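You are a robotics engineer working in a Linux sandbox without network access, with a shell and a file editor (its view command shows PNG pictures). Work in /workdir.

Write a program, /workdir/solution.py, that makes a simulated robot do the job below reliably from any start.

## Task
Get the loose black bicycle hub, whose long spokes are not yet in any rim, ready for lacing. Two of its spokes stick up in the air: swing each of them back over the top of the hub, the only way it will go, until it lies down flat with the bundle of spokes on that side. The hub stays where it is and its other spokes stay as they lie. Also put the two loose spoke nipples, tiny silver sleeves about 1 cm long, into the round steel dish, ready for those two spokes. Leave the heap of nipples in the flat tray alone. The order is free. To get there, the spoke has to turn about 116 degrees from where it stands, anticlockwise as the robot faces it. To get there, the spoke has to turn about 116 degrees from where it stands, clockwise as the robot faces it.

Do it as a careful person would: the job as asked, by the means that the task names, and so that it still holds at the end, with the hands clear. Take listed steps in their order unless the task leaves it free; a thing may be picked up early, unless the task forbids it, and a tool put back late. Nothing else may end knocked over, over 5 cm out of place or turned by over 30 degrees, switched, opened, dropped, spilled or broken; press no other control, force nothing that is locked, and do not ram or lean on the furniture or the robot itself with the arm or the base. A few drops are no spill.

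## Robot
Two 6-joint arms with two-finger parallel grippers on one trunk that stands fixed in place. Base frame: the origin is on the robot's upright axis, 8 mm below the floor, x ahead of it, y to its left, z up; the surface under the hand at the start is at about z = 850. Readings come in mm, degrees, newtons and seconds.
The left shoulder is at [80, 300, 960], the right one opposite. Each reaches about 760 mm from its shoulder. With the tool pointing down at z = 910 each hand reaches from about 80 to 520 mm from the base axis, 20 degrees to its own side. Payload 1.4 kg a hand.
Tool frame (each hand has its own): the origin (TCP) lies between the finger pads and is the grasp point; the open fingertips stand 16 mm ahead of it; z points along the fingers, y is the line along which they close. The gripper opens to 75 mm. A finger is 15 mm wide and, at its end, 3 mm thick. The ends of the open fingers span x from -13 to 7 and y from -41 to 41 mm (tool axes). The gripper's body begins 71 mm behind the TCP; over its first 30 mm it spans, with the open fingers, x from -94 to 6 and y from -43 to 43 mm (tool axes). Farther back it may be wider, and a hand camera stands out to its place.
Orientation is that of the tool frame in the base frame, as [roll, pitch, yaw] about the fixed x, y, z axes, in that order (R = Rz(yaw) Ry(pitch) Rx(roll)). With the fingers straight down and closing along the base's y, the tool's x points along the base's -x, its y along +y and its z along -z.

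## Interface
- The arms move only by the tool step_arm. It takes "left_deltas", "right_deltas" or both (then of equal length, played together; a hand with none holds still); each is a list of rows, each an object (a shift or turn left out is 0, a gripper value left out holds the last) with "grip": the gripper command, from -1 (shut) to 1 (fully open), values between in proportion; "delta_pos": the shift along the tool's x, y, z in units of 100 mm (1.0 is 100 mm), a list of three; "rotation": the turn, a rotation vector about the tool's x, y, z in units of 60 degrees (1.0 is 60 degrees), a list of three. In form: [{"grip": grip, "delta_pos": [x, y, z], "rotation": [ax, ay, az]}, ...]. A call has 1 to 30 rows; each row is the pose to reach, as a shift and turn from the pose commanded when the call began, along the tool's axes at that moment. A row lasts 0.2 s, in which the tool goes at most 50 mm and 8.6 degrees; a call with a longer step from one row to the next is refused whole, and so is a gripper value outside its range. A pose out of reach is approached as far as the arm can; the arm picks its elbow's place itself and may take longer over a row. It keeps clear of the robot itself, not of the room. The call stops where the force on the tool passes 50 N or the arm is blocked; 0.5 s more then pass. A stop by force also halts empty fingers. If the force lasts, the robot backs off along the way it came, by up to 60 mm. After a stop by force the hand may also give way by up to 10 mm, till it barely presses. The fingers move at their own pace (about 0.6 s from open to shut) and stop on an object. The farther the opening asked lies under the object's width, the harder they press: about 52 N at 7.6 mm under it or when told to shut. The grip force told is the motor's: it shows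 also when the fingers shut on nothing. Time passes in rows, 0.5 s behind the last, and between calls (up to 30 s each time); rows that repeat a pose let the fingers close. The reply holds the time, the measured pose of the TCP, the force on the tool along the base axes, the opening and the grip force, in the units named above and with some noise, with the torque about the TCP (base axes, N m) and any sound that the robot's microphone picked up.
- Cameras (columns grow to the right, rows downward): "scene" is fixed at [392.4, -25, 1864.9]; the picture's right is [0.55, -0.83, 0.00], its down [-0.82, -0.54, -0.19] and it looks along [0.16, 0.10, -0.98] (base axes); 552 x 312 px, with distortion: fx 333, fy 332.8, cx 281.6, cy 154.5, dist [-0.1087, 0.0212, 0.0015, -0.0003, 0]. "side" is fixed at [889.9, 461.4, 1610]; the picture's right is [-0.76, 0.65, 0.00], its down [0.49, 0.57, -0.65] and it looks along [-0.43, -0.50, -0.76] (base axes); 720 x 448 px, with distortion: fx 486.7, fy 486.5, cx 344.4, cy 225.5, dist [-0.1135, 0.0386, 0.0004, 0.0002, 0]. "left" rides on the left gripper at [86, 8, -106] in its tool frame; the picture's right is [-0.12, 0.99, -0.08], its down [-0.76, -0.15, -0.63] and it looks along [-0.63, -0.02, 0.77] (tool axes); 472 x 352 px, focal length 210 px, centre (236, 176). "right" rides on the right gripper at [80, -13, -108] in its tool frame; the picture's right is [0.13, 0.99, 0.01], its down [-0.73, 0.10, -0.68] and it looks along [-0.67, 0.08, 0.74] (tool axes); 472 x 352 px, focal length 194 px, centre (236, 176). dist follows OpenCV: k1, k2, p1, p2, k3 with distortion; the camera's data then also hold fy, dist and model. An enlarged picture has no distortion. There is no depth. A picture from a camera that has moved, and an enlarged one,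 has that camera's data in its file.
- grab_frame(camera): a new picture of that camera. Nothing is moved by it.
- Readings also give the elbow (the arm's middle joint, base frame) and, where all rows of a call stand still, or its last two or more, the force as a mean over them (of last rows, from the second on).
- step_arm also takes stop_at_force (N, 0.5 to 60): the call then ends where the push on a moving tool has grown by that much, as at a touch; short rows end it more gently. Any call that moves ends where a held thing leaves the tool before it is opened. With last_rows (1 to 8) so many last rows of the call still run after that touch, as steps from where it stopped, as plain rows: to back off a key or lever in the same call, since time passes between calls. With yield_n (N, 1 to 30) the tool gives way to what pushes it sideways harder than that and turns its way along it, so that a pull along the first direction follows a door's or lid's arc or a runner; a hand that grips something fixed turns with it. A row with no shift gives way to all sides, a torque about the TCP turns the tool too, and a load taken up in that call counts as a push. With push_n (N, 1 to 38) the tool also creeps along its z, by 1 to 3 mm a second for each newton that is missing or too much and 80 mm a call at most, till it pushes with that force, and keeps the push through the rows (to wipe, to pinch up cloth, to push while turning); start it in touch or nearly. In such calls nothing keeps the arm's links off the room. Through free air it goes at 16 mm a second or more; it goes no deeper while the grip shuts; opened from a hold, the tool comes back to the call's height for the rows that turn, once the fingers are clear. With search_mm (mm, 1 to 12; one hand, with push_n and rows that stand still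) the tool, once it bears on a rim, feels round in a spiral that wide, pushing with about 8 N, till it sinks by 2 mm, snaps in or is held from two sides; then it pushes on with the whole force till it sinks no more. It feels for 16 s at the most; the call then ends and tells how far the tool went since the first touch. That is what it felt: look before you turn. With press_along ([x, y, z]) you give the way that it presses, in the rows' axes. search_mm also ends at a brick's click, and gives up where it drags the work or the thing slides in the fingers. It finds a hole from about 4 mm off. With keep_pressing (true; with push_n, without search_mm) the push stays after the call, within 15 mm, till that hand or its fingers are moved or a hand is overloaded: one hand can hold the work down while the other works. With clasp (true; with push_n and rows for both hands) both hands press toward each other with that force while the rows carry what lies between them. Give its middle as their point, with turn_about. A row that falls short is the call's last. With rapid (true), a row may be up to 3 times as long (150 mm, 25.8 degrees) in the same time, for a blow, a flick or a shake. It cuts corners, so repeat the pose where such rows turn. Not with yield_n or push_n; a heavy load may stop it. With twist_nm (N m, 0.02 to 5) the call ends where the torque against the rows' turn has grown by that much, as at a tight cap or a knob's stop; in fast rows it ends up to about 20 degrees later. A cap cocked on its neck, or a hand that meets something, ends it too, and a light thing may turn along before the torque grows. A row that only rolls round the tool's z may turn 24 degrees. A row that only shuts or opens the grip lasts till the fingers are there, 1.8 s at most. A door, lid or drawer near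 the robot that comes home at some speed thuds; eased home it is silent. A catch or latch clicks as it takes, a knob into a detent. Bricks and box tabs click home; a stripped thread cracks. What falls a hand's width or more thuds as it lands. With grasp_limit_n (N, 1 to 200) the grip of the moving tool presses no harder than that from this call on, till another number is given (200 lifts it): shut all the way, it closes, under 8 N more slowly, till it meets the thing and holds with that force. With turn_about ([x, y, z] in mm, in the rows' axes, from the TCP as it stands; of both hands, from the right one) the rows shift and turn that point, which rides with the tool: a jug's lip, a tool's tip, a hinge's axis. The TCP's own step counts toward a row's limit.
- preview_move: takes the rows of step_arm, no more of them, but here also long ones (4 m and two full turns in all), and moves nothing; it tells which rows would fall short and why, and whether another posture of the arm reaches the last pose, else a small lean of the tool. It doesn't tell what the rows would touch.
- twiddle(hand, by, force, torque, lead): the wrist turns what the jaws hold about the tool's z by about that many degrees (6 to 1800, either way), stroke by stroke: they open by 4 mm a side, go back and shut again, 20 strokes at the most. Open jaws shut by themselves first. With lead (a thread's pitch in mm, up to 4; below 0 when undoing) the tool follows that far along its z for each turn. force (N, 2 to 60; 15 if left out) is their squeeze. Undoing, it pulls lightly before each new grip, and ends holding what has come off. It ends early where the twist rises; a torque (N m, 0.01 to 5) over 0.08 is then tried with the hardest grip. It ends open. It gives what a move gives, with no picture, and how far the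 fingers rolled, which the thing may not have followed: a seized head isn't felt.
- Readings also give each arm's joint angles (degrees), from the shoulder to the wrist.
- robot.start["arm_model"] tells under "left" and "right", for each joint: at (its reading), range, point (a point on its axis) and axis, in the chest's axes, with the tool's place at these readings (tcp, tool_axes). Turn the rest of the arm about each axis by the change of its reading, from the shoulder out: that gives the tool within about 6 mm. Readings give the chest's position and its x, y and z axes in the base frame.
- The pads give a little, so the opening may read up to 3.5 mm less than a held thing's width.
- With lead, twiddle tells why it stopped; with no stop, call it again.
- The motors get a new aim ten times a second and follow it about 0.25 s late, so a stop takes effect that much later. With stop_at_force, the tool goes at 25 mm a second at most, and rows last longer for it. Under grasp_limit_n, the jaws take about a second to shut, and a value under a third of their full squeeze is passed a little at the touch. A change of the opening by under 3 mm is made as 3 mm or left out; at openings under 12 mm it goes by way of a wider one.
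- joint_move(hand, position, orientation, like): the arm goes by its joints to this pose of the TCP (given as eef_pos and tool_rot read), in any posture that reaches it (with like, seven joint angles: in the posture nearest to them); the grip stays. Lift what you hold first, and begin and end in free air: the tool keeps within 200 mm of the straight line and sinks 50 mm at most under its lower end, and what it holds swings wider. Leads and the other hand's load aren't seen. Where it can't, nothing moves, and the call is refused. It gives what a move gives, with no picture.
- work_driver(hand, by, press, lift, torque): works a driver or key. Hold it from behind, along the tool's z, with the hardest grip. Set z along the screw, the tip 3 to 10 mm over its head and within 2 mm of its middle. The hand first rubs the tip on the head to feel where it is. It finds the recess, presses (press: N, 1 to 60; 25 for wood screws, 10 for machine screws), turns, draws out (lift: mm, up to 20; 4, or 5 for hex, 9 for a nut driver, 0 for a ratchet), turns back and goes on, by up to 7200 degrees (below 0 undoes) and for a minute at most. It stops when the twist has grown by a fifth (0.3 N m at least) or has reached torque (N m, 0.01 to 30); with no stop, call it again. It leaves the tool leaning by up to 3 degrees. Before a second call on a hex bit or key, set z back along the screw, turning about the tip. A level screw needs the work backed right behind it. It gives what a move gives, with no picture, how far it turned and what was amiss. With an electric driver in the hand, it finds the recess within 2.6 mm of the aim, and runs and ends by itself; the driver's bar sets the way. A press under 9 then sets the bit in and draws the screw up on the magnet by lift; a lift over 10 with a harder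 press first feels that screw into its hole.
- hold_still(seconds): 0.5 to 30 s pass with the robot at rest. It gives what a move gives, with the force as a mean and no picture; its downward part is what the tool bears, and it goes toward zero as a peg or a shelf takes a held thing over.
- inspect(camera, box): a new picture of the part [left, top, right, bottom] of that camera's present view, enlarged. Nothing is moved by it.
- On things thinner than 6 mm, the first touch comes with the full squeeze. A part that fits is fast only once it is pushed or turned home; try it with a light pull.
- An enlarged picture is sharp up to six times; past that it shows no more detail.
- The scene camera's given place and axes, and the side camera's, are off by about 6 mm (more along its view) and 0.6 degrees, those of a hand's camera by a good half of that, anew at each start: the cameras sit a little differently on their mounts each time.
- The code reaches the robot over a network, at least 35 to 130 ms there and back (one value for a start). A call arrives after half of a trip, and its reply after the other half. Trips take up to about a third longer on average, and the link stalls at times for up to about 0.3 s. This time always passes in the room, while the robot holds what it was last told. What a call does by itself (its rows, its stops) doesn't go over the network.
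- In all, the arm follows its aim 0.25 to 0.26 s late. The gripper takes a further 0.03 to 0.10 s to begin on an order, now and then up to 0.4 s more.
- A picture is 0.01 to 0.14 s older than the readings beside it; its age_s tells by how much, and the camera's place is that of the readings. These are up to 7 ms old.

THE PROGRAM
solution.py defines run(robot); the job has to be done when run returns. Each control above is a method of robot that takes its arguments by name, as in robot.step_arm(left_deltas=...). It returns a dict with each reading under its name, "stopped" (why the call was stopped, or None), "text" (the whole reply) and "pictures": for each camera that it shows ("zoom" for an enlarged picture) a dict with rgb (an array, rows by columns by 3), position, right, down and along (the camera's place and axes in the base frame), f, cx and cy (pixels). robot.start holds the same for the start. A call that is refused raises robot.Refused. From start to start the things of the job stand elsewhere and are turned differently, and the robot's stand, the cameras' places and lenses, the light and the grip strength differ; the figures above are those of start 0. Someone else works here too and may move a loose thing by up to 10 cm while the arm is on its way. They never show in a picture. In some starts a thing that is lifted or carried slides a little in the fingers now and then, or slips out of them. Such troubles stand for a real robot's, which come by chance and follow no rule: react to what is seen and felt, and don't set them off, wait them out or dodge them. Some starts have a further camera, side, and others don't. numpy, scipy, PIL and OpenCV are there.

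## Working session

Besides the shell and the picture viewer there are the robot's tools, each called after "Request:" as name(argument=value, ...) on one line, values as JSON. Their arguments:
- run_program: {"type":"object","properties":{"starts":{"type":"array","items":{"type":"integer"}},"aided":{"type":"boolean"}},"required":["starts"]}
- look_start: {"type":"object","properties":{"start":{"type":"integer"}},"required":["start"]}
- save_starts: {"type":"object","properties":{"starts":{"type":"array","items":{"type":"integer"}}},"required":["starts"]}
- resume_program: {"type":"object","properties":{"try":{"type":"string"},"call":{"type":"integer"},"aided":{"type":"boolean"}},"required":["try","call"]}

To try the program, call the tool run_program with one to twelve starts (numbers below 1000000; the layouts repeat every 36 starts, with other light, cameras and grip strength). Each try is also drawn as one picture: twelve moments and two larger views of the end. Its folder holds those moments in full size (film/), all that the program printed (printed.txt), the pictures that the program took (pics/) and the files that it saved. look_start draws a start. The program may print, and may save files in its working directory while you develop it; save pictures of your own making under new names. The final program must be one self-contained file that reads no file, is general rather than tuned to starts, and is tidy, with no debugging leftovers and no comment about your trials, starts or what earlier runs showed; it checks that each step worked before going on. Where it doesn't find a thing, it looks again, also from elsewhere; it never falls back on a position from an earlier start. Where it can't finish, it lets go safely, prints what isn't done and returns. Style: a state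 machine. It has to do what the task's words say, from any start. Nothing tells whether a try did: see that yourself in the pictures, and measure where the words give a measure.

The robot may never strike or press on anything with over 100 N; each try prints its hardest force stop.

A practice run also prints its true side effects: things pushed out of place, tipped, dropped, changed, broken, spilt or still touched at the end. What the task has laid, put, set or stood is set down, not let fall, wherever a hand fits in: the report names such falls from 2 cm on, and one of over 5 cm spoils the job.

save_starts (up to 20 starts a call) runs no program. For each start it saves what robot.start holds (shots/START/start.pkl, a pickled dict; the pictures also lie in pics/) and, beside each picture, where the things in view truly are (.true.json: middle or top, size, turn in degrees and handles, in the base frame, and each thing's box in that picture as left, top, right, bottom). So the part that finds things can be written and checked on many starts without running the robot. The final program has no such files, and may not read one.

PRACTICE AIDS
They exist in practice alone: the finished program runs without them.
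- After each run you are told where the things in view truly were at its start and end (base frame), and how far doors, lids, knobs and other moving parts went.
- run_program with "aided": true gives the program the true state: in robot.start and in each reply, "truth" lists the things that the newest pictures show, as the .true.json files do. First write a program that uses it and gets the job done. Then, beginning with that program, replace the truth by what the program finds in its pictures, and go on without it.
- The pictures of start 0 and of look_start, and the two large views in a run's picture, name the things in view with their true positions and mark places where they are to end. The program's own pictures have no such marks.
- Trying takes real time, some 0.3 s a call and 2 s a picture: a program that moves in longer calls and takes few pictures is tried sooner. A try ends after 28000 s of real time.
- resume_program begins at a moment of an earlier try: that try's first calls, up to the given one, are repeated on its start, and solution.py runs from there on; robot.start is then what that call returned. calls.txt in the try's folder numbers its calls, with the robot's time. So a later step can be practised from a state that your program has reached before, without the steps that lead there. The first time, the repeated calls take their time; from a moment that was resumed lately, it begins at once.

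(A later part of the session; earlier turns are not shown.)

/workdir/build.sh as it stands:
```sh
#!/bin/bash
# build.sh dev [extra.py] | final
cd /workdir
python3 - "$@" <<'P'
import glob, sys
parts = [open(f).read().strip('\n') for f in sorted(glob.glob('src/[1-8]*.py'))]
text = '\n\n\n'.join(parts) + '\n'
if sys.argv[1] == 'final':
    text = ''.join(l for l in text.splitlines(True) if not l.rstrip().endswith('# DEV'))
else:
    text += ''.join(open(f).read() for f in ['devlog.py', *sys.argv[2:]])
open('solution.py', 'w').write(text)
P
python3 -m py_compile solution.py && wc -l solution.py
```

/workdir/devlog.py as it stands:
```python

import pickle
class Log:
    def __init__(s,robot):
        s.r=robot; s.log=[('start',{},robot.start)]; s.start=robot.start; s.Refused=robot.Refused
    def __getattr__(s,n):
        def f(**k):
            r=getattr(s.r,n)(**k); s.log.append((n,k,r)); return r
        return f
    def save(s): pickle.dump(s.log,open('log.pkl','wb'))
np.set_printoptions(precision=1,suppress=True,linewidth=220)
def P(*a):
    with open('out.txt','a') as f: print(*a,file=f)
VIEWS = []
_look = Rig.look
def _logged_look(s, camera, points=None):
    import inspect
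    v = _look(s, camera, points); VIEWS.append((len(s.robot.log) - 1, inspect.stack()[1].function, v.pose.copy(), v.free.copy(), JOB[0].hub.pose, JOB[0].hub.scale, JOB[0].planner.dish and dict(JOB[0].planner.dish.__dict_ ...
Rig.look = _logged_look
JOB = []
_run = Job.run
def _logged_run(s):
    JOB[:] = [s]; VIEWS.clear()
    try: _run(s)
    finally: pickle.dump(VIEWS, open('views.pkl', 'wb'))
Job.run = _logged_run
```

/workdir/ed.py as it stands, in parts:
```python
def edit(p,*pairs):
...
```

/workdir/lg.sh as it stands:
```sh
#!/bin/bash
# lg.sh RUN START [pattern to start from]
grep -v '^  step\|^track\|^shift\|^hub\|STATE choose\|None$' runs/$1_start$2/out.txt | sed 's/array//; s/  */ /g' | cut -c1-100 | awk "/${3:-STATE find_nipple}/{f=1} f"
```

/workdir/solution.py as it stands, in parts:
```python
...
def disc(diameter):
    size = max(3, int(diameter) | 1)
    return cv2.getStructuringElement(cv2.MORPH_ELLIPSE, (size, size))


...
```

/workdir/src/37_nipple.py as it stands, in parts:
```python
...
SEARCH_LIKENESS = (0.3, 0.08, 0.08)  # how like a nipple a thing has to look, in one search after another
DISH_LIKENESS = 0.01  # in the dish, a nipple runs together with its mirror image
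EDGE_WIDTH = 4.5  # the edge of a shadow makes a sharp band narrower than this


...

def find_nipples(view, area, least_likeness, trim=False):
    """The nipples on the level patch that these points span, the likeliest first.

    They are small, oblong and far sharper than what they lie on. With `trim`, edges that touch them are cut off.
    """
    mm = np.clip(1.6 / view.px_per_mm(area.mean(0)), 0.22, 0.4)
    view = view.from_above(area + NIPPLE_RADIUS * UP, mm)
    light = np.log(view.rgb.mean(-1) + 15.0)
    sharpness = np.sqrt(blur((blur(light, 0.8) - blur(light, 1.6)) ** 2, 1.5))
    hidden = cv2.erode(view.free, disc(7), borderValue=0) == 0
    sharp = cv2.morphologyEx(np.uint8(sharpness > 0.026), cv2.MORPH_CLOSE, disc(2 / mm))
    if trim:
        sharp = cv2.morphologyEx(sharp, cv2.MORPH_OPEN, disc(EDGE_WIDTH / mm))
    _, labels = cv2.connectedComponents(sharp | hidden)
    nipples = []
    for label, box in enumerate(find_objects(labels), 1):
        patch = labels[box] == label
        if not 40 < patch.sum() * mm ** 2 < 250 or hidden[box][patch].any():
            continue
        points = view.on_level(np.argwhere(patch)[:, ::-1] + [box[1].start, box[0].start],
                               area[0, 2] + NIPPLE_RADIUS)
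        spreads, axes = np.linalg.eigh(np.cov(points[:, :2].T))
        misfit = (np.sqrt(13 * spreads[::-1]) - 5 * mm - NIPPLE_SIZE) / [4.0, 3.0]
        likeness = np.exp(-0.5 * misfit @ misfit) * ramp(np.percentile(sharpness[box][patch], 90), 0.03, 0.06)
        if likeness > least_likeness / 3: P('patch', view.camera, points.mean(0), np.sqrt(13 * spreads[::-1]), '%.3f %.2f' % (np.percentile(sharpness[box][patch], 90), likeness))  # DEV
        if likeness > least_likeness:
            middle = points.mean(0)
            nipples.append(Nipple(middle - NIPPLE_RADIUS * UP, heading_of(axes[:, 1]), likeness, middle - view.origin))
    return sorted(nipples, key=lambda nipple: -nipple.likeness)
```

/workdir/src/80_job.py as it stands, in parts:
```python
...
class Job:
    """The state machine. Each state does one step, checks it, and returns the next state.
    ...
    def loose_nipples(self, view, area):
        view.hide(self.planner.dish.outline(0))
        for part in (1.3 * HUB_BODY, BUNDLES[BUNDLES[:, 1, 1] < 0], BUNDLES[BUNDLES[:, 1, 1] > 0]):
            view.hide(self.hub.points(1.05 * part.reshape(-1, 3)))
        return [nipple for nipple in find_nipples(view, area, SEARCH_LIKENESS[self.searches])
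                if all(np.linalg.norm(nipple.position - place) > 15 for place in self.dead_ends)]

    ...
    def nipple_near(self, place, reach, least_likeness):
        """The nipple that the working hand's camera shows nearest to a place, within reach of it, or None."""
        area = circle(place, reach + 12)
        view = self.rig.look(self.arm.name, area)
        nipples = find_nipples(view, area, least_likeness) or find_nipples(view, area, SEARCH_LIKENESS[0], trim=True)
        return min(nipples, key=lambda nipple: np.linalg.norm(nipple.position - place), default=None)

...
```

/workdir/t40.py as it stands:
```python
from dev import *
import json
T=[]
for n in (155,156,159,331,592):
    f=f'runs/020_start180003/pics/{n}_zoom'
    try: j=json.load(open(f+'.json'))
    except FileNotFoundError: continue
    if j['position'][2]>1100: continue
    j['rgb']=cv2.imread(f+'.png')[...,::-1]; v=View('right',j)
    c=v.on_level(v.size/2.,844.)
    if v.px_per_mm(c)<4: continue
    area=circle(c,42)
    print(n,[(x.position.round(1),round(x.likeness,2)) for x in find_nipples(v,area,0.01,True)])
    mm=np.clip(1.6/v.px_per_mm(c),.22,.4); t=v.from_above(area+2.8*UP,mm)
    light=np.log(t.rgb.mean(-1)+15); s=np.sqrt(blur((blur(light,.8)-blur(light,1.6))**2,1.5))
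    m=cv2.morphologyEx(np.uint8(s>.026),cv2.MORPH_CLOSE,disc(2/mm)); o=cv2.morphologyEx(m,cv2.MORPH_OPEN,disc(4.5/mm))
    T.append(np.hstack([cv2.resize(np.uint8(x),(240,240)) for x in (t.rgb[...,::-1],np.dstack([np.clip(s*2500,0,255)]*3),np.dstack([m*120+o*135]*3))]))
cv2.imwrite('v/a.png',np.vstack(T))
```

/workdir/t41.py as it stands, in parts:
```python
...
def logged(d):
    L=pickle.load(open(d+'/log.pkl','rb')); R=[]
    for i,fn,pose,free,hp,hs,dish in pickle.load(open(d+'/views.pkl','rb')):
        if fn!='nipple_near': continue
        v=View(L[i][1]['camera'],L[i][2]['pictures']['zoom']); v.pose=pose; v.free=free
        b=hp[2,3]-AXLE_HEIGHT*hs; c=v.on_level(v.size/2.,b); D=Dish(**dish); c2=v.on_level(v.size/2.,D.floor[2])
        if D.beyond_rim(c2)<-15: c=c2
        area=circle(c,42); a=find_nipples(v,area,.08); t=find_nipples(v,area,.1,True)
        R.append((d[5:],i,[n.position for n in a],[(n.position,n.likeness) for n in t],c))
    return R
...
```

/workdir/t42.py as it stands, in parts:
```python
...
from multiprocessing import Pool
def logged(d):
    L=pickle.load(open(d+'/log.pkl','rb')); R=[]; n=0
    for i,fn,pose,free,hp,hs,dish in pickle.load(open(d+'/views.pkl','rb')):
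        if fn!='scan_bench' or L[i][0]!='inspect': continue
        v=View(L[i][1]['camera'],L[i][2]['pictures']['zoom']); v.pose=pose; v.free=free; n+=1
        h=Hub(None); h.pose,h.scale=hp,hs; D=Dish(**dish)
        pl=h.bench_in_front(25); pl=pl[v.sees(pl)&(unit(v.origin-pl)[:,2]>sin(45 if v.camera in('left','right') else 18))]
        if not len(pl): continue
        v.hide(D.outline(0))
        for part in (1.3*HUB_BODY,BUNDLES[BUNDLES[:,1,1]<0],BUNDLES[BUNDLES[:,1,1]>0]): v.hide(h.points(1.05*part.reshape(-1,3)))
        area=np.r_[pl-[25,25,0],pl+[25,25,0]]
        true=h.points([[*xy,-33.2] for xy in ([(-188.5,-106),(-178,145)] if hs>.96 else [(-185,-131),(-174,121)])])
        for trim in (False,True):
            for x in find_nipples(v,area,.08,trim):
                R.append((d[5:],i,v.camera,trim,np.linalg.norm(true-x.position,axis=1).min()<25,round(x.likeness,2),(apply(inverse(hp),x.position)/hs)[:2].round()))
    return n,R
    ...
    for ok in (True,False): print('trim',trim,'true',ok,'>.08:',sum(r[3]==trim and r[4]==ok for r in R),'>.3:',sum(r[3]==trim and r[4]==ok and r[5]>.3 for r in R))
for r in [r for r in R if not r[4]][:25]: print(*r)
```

```bash
cd /workdir && python3 - <<'E'
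s=open('t42.py').read()
s=s.replace("def logged(d):","src=open('src/37_nipple.py').read()\nexec(src[src.index('def find_nipples'):].replace('def find_nipples','def strict').replace('0.026','0.045'))\ndef logged(d):")
s=s.replace("find_nipples(v,area,.08,trim)","(strict if trim else find_nipples)(v,area,.08)").replace("[r for r in R if not r[4]][:25]","[r for r in R if not r[4] and r[5]>.3 and not r[3]][:15]")
open('t43.py','w').write(s)
s=open('t40.py').read().replace("T=[]","T=[]\nsrc=open('src/37_nipple.py').read()\nexec(src[src.index('def find_nipples'):].replace('def find_nipples','def strict').replace('0.026','0.045'))").replace("find_nipples(v,area,0.01,True)","strict(v,area,0.01)")
open('t44.py','w').write(s)
E
python3 t44.py; python3 t43.py
```

```text
155 [(array([ 502.9, -144.7,  844. ]), np.float64(0.99))]
159 [(array([ 503.3, -143.5,  844. ]), np.float64(0.98))]
331 [(array([ 502.8, -144.5,  844. ]), np.float64(0.98))]
592 [(array([ 502.9, -143.9,  844. ]), np.float64(0.95))]
844 pictures
trim False true True >.08: 107 >.3: 105
trim False true False >.08: 24 >.3: 15
trim True true True >.08: 104 >.3: 77
trim True true False >.08: 24 >.3: 16
014_start65 357 right False False 0.45 [-373.  -52.]
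014_start65 358 right False False 0.49 [-373.  -52.]
014_start65 359 right False False 0.48 [-373.  -52.]
014_start65 360 right False False 0.53 [-373.  -52.]
014_start65 376 right False False 0.65 [-362. -174.]
014_start65 482 right False False 0.53 [-370.  -52.]
014_start65 483 right False False 0.42 [-371.  -52.]
014_start65 484 right False False 0.48 [-371.  -52.]
014_start65 496 right False False 0.6 [-362. -174.]
014_start65 542 left False False 0.69 [-365.  181.]
014_start65 544 left False False 0.54 [-364.  182.]
014_start65 545 left False False 0.39 [-365.  181.]
015_start10 81 scene False False 0.52 [-349.  -41.]
015_start101 298 left False False 0.35 [-360.  182.]
016_start137 225 left False False 0.66 [-363.  177.]
```

```bash
cd /workdir && python3 - <<'E'
from ed import edit
edit('37_nipple.py',
('''EDGE_WIDTH = 4.5  # the edge of a shadow makes a sharp band narrower than this
''',''),
('''DISH_LIKENESS = 0.01''','''SEARCH_SHARPNESS = (0.026, 0.026, 0.045)  # the last parts a nipple from a shadow's edge that touches it
DISH_LIKENESS = 0.01'''),
('def find_nipples(view, area, least_likeness, trim=False):','def find_nipples(view, area, least_likeness, least_sharpness=SEARCH_SHARPNESS[0]):'),
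(' With `trim`, edges that touch them are cut off.',''),
('''    sharp = cv2.morphologyEx(np.uint8(sharpness > 0.026), cv2.MORPH_CLOSE, disc(2 / mm))
    if trim:
        sharp = cv2.morphologyEx(sharp, cv2.MORPH_OPEN, disc(EDGE_WIDTH / mm))
''','''    sharp = cv2.morphologyEx(np.uint8(sharpness > least_sharpness), cv2.MORPH_CLOSE, disc(2 / mm))
'''))
edit('80_job.py',
('''        nipples = find_nipples(view, area, least_likeness) or find_nipples(view, area, SEARCH_LIKENESS[0], trim=True)
''','''        nipples = (find_nipples(view, area, least_likeness)
                   or find_nipples(view, area, SEARCH_LIKENESS[0], SEARCH_SHARPNESS[-1]))
'''),
('''        return [nipple for nipple in find_nipples(view, area, SEARCH_LIKENESS[self.searches])
''','''        nipples = find_nipples(view, area, SEARCH_LIKENESS[self.searches], SEARCH_SHARPNESS[self.searches])
        return [nipple for nipple in nipples
'''))
E
sed -i 's/find_nipples(v,area,.1,True)/find_nipples(v,area,.3,.045)/' t41.py; sed -i 's/find_nipples(v,area,0.01,True)/find_nipples(v,area,.3,.045)/' t40.py; python3 t40.py; python3 t41.py; sed -n '/def approach_nipple/,/def straddle/p' src/80_job.py
cat > blind.py <<'E'

_near = Job.nipple_near
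def _blind_near(s, place, reach, least):
    if reach == 30 and s.tries['blind'] < 2 + len(s.planner.stored):
        s.tries['blind'] += 1; P('BLIND', _near(s, place, reach, least) is not None); return None
    return _near(s, place, reach, least)
Job.nipple_near = _blind_near
E
./build.sh dev blind.py
```

```text
155 [(array([ 502.9, -144.7,  844. ]), np.float64(0.99))]
159 [(array([ 503.3, -143.5,  844. ]), np.float64(0.98))]
331 [(array([ 502.8, -144.5,  844. ]), np.float64(0.98))]
592 [(array([ 502.9, -143.9,  844. ]), np.float64(0.95))]
172 pictures; plain finds none in 12
shift by trimming 141 [0.5 1.3 2.3]
    def approach_nipple(self):
        """Hover over the nipple, following it until it shows right under the fingers."""
        self.dead_ends.append(self.nipple.position)
        looks = list(LOOKS)
        for slack in (1, 1, 1.5, 1.5, 2, 3):
            plan = self.employ_best(lambda arm: self.planner.fetch(arm, self.nipple, looks[0]))
            if not self.hub.times_seen_by(self.arm.name):
                self.dead_ends.pop()
                return self.survey_hub
            path = self.go(self.arm, plan, LOOKING_GAP)
            expected, dish_was_at = self.nipple, self.planner.dish.centre
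            any(map(self.sight_dish, [self.arm.name, *self.rig.fixed]))
            dish_shift = np.linalg.norm(self.planner.dish.centre - dish_was_at)
            seen = self.nipple_near(expected.position, 30, SEARCH_LIKENESS[-1])
            if seen is None:
                looks.pop(0)  # the rim or the hand's shadow may spoil this view
                if looks:
                    continue
                return self.find_nipple
            self.nipple, self.path = seen, shifted(path, seen.position - expected.position)
            if max(np.linalg.norm(seen.position - expected.position) / 4, dish_shift / 6,
                   np.sqrt(8 * abs(sin(seen.heading - expected.heading)))) < slack:
                self.dead_ends.pop()
                return self.straddle_nipple
        raise Setback("the hand does not come to rest over the nipple")

    def straddle_nipple(self):
1690 solution.py
```

Request:
run_program(starts=[180003,137], aided=true)

```text
start 180003: the program ran to its end; ended at 304 s after 179 calls; force stops 0; side effects: none; picture: runs/021_start180003/film.png
truly, at the start (base frame, mm): spoke middle [723.0, -43.0, 1003.0], turned to -131.8 degrees (shut -132.0, open 132.0); spoke middle [668.0, 35.0, 996.0], turned to 131.8 degrees (shut -132.0, open 132.0); spoke nipple middle [512.0, -138.0, 847.0], turned -86.0 degrees; steel parts dish middle [451.0, 1.0, 868.0], turned -73.0 degrees; spoke middle [588.0, 119.0, 871.0], turned to 61.5 degrees (shut -132.0, open 132.0); spoke middle [603.0, 137.0, 864.0], turned to 17.8 degrees (shut -132.0, open 132.0); spoke middle [622.0, -152.0, 874.0], turned to -102.4 degrees (shut -132.0, open 132.0); spoke middle [635.0, -171.0, 871.0], turned to -60.9 degrees (shut -132.0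, open 132.0); spoke middle [625.0, 142.0, 856.0], turned to -25.9 degrees (shut -132.0, open 132.0); spoke middle [647.0, -183.0, 864.0], turned to -17.7 degrees (shut -132.0, open 132.0); spoke middle [658.0, -182.0, 857.0], turned to 26.2 degrees (shut -132.0, open 132.0); spoke middle [646.0, 133.0, 853.0], turned to -68.9 degrees (shut -132.0, open 132.0); spoke middle [662.0, 149.0, 862.0], turned to -5.2 degrees (shut -132.0, open 132.0); spoke middle [659.0, 142.0, 855.0], turned to -48.1 degrees (shut -132.0, open 132.0); spoke middle [665.0, 146.0, 870.0], turned to 38.1 degrees (shut -132.0, open 132.0); spoke middle [670.0, -169.0, 853.0], turned to 68.7 degrees (shut -132.0, open 132.0)
truly, at the end (base frame, mm): spoke middle [719.0, 153.0, 860.0], turned to -15.8 degrees (shut -132.0, open 132.0); spoke middle [684.0, -183.0, 862.0], turned to 4.9 degrees (shut -132.0, open 132.0); spoke nipple middle [456.0, -23.0, 862.0], turned -82.0 degrees; steel parts dish middle [451.0, 1.0, 868.0], turned -73.0 degrees; spoke nipple middle [458.0, 25.0, 862.0], turned -92.0 degrees
truly, parts that move: spoke turns from -132 (shut) to 132 (open) degrees: -131.8 at the start, -131.8 to -131.8 on the way, -131.8 at the end; spoke turns from -132 (shut) to 132 (open) degrees: 131.8 at the start, 131.8 to 131.8 on the way, 131.8 at the end; spoke turns from -132 (shut) to 132 (open) degrees: 61.5 at the start, 61.5 to 61.5 on the way, 61.5 at the end; spoke turns from -132 (shut) to 132 (open) degrees: 17.8 at the start, 17.8 to 17.8 on the way, 17.8 at the end; spoke turns from -132 (shut) to 132 (open) degrees: -102.4 at the start, -102.4 to -102.4 on the way, -102.4 at the end; spoke turns from -132 (shut) to 132 (open) degrees: -60.9 at the start, -60.9 to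 -60.9 on the way, -60.9 at the end; spoke turns from -132 (shut) to 132 (open) degrees: -25.9 at the start, -25.9 to -25.9 on the way, -25.9 at the end; spoke turns from -132 (shut) to 132 (open) degrees: -17.7 at the start, -17.8 to -17.7 on the way, -17.8 at the end
Both spokes lie flat and both nipples are in the dish.

start 137: the program ran to its end; ended at 295 s after 191 calls; force stops 0; side effects: none; picture: runs/021_start137/film.png
truly, at the start (base frame, mm): spoke middle [614.0, -99.0, 992.0], turned to -131.8 degrees (shut -132.0, open 132.0); spoke middle [571.0, -14.0, 985.0], turned to 131.8 degrees (shut -132.0, open 132.0); spoke nipple middle [391.0, -160.0, 836.0], turned -95.0 degrees; steel parts dish middle [320.0, 107.0, 855.0], turned 177.0 degrees; spoke nipple middle [422.0, 94.0, 836.0], turned -95.0 degrees; spoke middle [507.0, -212.0, 860.0], turned to -60.9 degrees (shut -132.0, open 132.0); spoke middle [517.0, -225.0, 853.0], turned to -17.8 degrees (shut -132.0, open 132.0); spoke middle [497.0, -192.0, 863.0], turned to -102.4 degrees (shut -132.0, open 132.0); spoke middle [528.0, -226.0, 847.0], turned to 26.2 degrees (shut -132.0, open 132.0); spoke middle [542.0, -215.0, 842.0], turned to 68.6 degrees (shut -132.0, open 132.0); spoke middle [551.0, -223.0, 844.0], turned to 47.8 degrees (shut -132.0, open 132.0); spoke middle [558.0, -227.0, 859.0], turned to -38.4 degrees (shut -132.0, open 132.0); spoke middle [563.0, -214.0, 865.0], turned to -80.5 degrees (shut -132.0, open 132.0); spoke middle [599.0, -228.0, 861.0], turned to -49.1 degrees (shut -132.0, open 132.0); spoke middle [601.0, -235.0, 853.0], turned to -5.9 degrees (shut -132.0, open 132.0); spoke middle [597.0, -213.0, 865.0], turned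 to -90.7 degrees (shut -132.0, open 132.0)
truly, at the end (base frame, mm): spoke middle [633.0, 95.0, 850.0], turned to -15.8 degrees (shut -132.0, open 132.0); spoke middle [550.0, -231.0, 852.0], turned to 4.9 degrees (shut -132.0, open 132.0); spoke nipple middle [327.0, 86.0, 850.0], turned -86.0 degrees; steel parts dish middle [320.0, 107.0, 855.0], turned 177.0 degrees; spoke nipple middle [350.0, 114.0, 850.0], turned -81.0 degrees; spoke middle [507.0, -212.0, 861.0], turned to -61.0 degrees (shut -132.0, open 132.0); spoke middle [498.0, -192.0, 864.0], turned to -102.5 degrees (shut -132.0, open 132.0); spoke middle [517.0, -225.0, 854.0], turned to -17.8 degrees (shut -132.0, open 132.0); spoke middle [528.0, -226.0, 847.0], turned to 26.1 degrees (shut -132.0, open 132.0); reflector bag middle [542.0, -589.0, 867.0], turned -95.0 degrees; spoke middle [558.0, -227.0, 860.0], turned to -38.4 degrees (shut -132.0, open 132.0); spoke middle [542.0, -215.0, 842.0], turned to 68.6 degrees (shut -132.0, open 132.0); spoke middle [551.0, -223.0, 845.0], turned to 47.7 degrees (shut -132.0, open 132.0); spoke middle [563.0, -214.0, 865.0], turned to -80.6 degrees (shut -132.0, open 132.0); spoke middle [599.0, -228.0, 861.0], turned to -49.1 degrees (shut -132.0, open 132.0); spoke middle [597.0, -213.0, 866.0], turned to -90.8 degrees (shut -132.0, open 132.0)
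truly, parts that move: spoke turns from -132 (shut) to 132 (open) degrees: -131.8 at the start, -131.8 to -131.8 on the way, -131.8 at the end; spoke turns from -132 (shut) to 132 (open) degrees: 131.8 at the start, 4.8 to 131.8 on the way, 4.9 at the end; spoke turns from -132 (shut) to 132 (open) degrees: -60.9 at the start, -60.9 to -60.9 on the way, -60.9 at the end; spoke turns from -132 (shut) to 132 (open) degrees: -17.8 at the start, -17.8 to -17.8 on the way, -17.8 at the end; spoke turns from -132 (shut) to 132 (open) degrees: -102.4 at the start, -102.4 to -102.4 on the way, -102.4 at the end; spoke turns from -132 (shut) to 132 (open) degrees: 26.2 at the start, 26.1 to 26.2 on the way, 26.1 at the end; spoke turns from -132 (shut) to 132 (open) degrees: 68.6 at the start, 68.6 to 68.6 on the way, 68.6 at the end; spoke turns from -132 (shut) to 132 (open) degrees: 47.8 at the start, 47.8 to 47.8 on the way, 47.8 at the end
Both spokes lie flat and both nipples are in the dish.
```

```bash
cd /workdir && for s in 180003 137; do echo == $s; ./lg.sh 021 $s 'STATE approach' | grep -E '^go|BLIND|^touch|SETBACK|straddle' | cut -c1-70 | head -24; done; ./build.sh final && python3 lint.py && cp solution.py final_v2.py
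```

```text
== 180003
go left 4.9 [503.4 117.5 925.5] h92 [-9.1 -2.5]
BLIND True
go left 4.2 [516.5 116. 925. ] h112 [-12.9 -0.5]
BLIND True
go left 3.6 [482.6 117.8 925.2] h67 [-9.9 -0.3]
STATE straddle_nipple 176 call 89
touch -5.0 True [-0.4 0.7] 15 blind [-2.1 -0.2]
go left 1.6 [453.7 20.9 925.4] h89 [-9.5 -0.9]
go left 0.0 [ 275.1 400.4 1082.9] h115 [-40. 0.]
go right 7.2 [ 507. -138.6 925. ] h96 [-14.8 0.2]
BLIND True
go right 7.7 [ 523.3 -139.2 924.8] h120 [-16.8 0.1]
go right 7.5 [ 522. -142.6 924.9] h112 [-16.3 0.3]
STATE straddle_nipple 254 call 146
touch 1.4 True [0.8 1.7] 20 blind [ 1.1 -1.5]
go right 4.1 [451.5 -25.8 925. ] h97 [-15.2 1.1]
go right 11.4 [ 375.9 -34.7 1029.5] h173 [ -7.7 -20.2]
go right 0.0 [ 275.1 -400.2 1082.8] h65 [-40. 0.]
== 137
go left 0.0 [ 275.1 400.3 1083. ] h115 [-40. 0.]
go right 1.8 [ 390.8 -158.4 912.1] h84 [-0. 0.]
BLIND True
go right 1.7 [ 412.6 -160.5 911.9] h109 [-0. 0.]
BLIND True
go right 1.6 [ 368.9 -156.2 912. ] h59 [-0. -0.]
STATE straddle_nipple 166 call 97
touch 1.7 True [ 1.6 -0.8] 13 blind [0.7 0.8]
go right 1.8 [325.7 79.5 911.5] h90 [-8.8 1.9]
go right 1.7 [319.7 83. 911.7] h94 [-9. 1.6]
go right 0.0 [ 275. -400.3 1083.1] h65 [-40. 0.]
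go left 2.8 [432.6 92.8 912.1] h91 [-2.2 -0.2]
BLIND False
go left 4.9 [454.2 92.4 912.1] h137 [-1.6 -0.6]
go left 5.7 [450.1 91.1 911.9] h128 [-2.1 -0.5]
STATE straddle_nipple 242 call 154
touch -1.1 False [1.6 0.6] -3 blind [1.6 0.6]
go left 3.4 [346.4 112.6 911.7] h98 [-7.5 -1.5]
go left 4.5 [ 281.4 122.6 1022.3] h49 [-9.9 1.6]
go left 0.0 [ 275.1 400.3 1083. ] h115 [-40. 0.]
1635 solution.py
unused [('__init__', 173), ('_', 536)]
undefined {'refusal', 'setback'}
```

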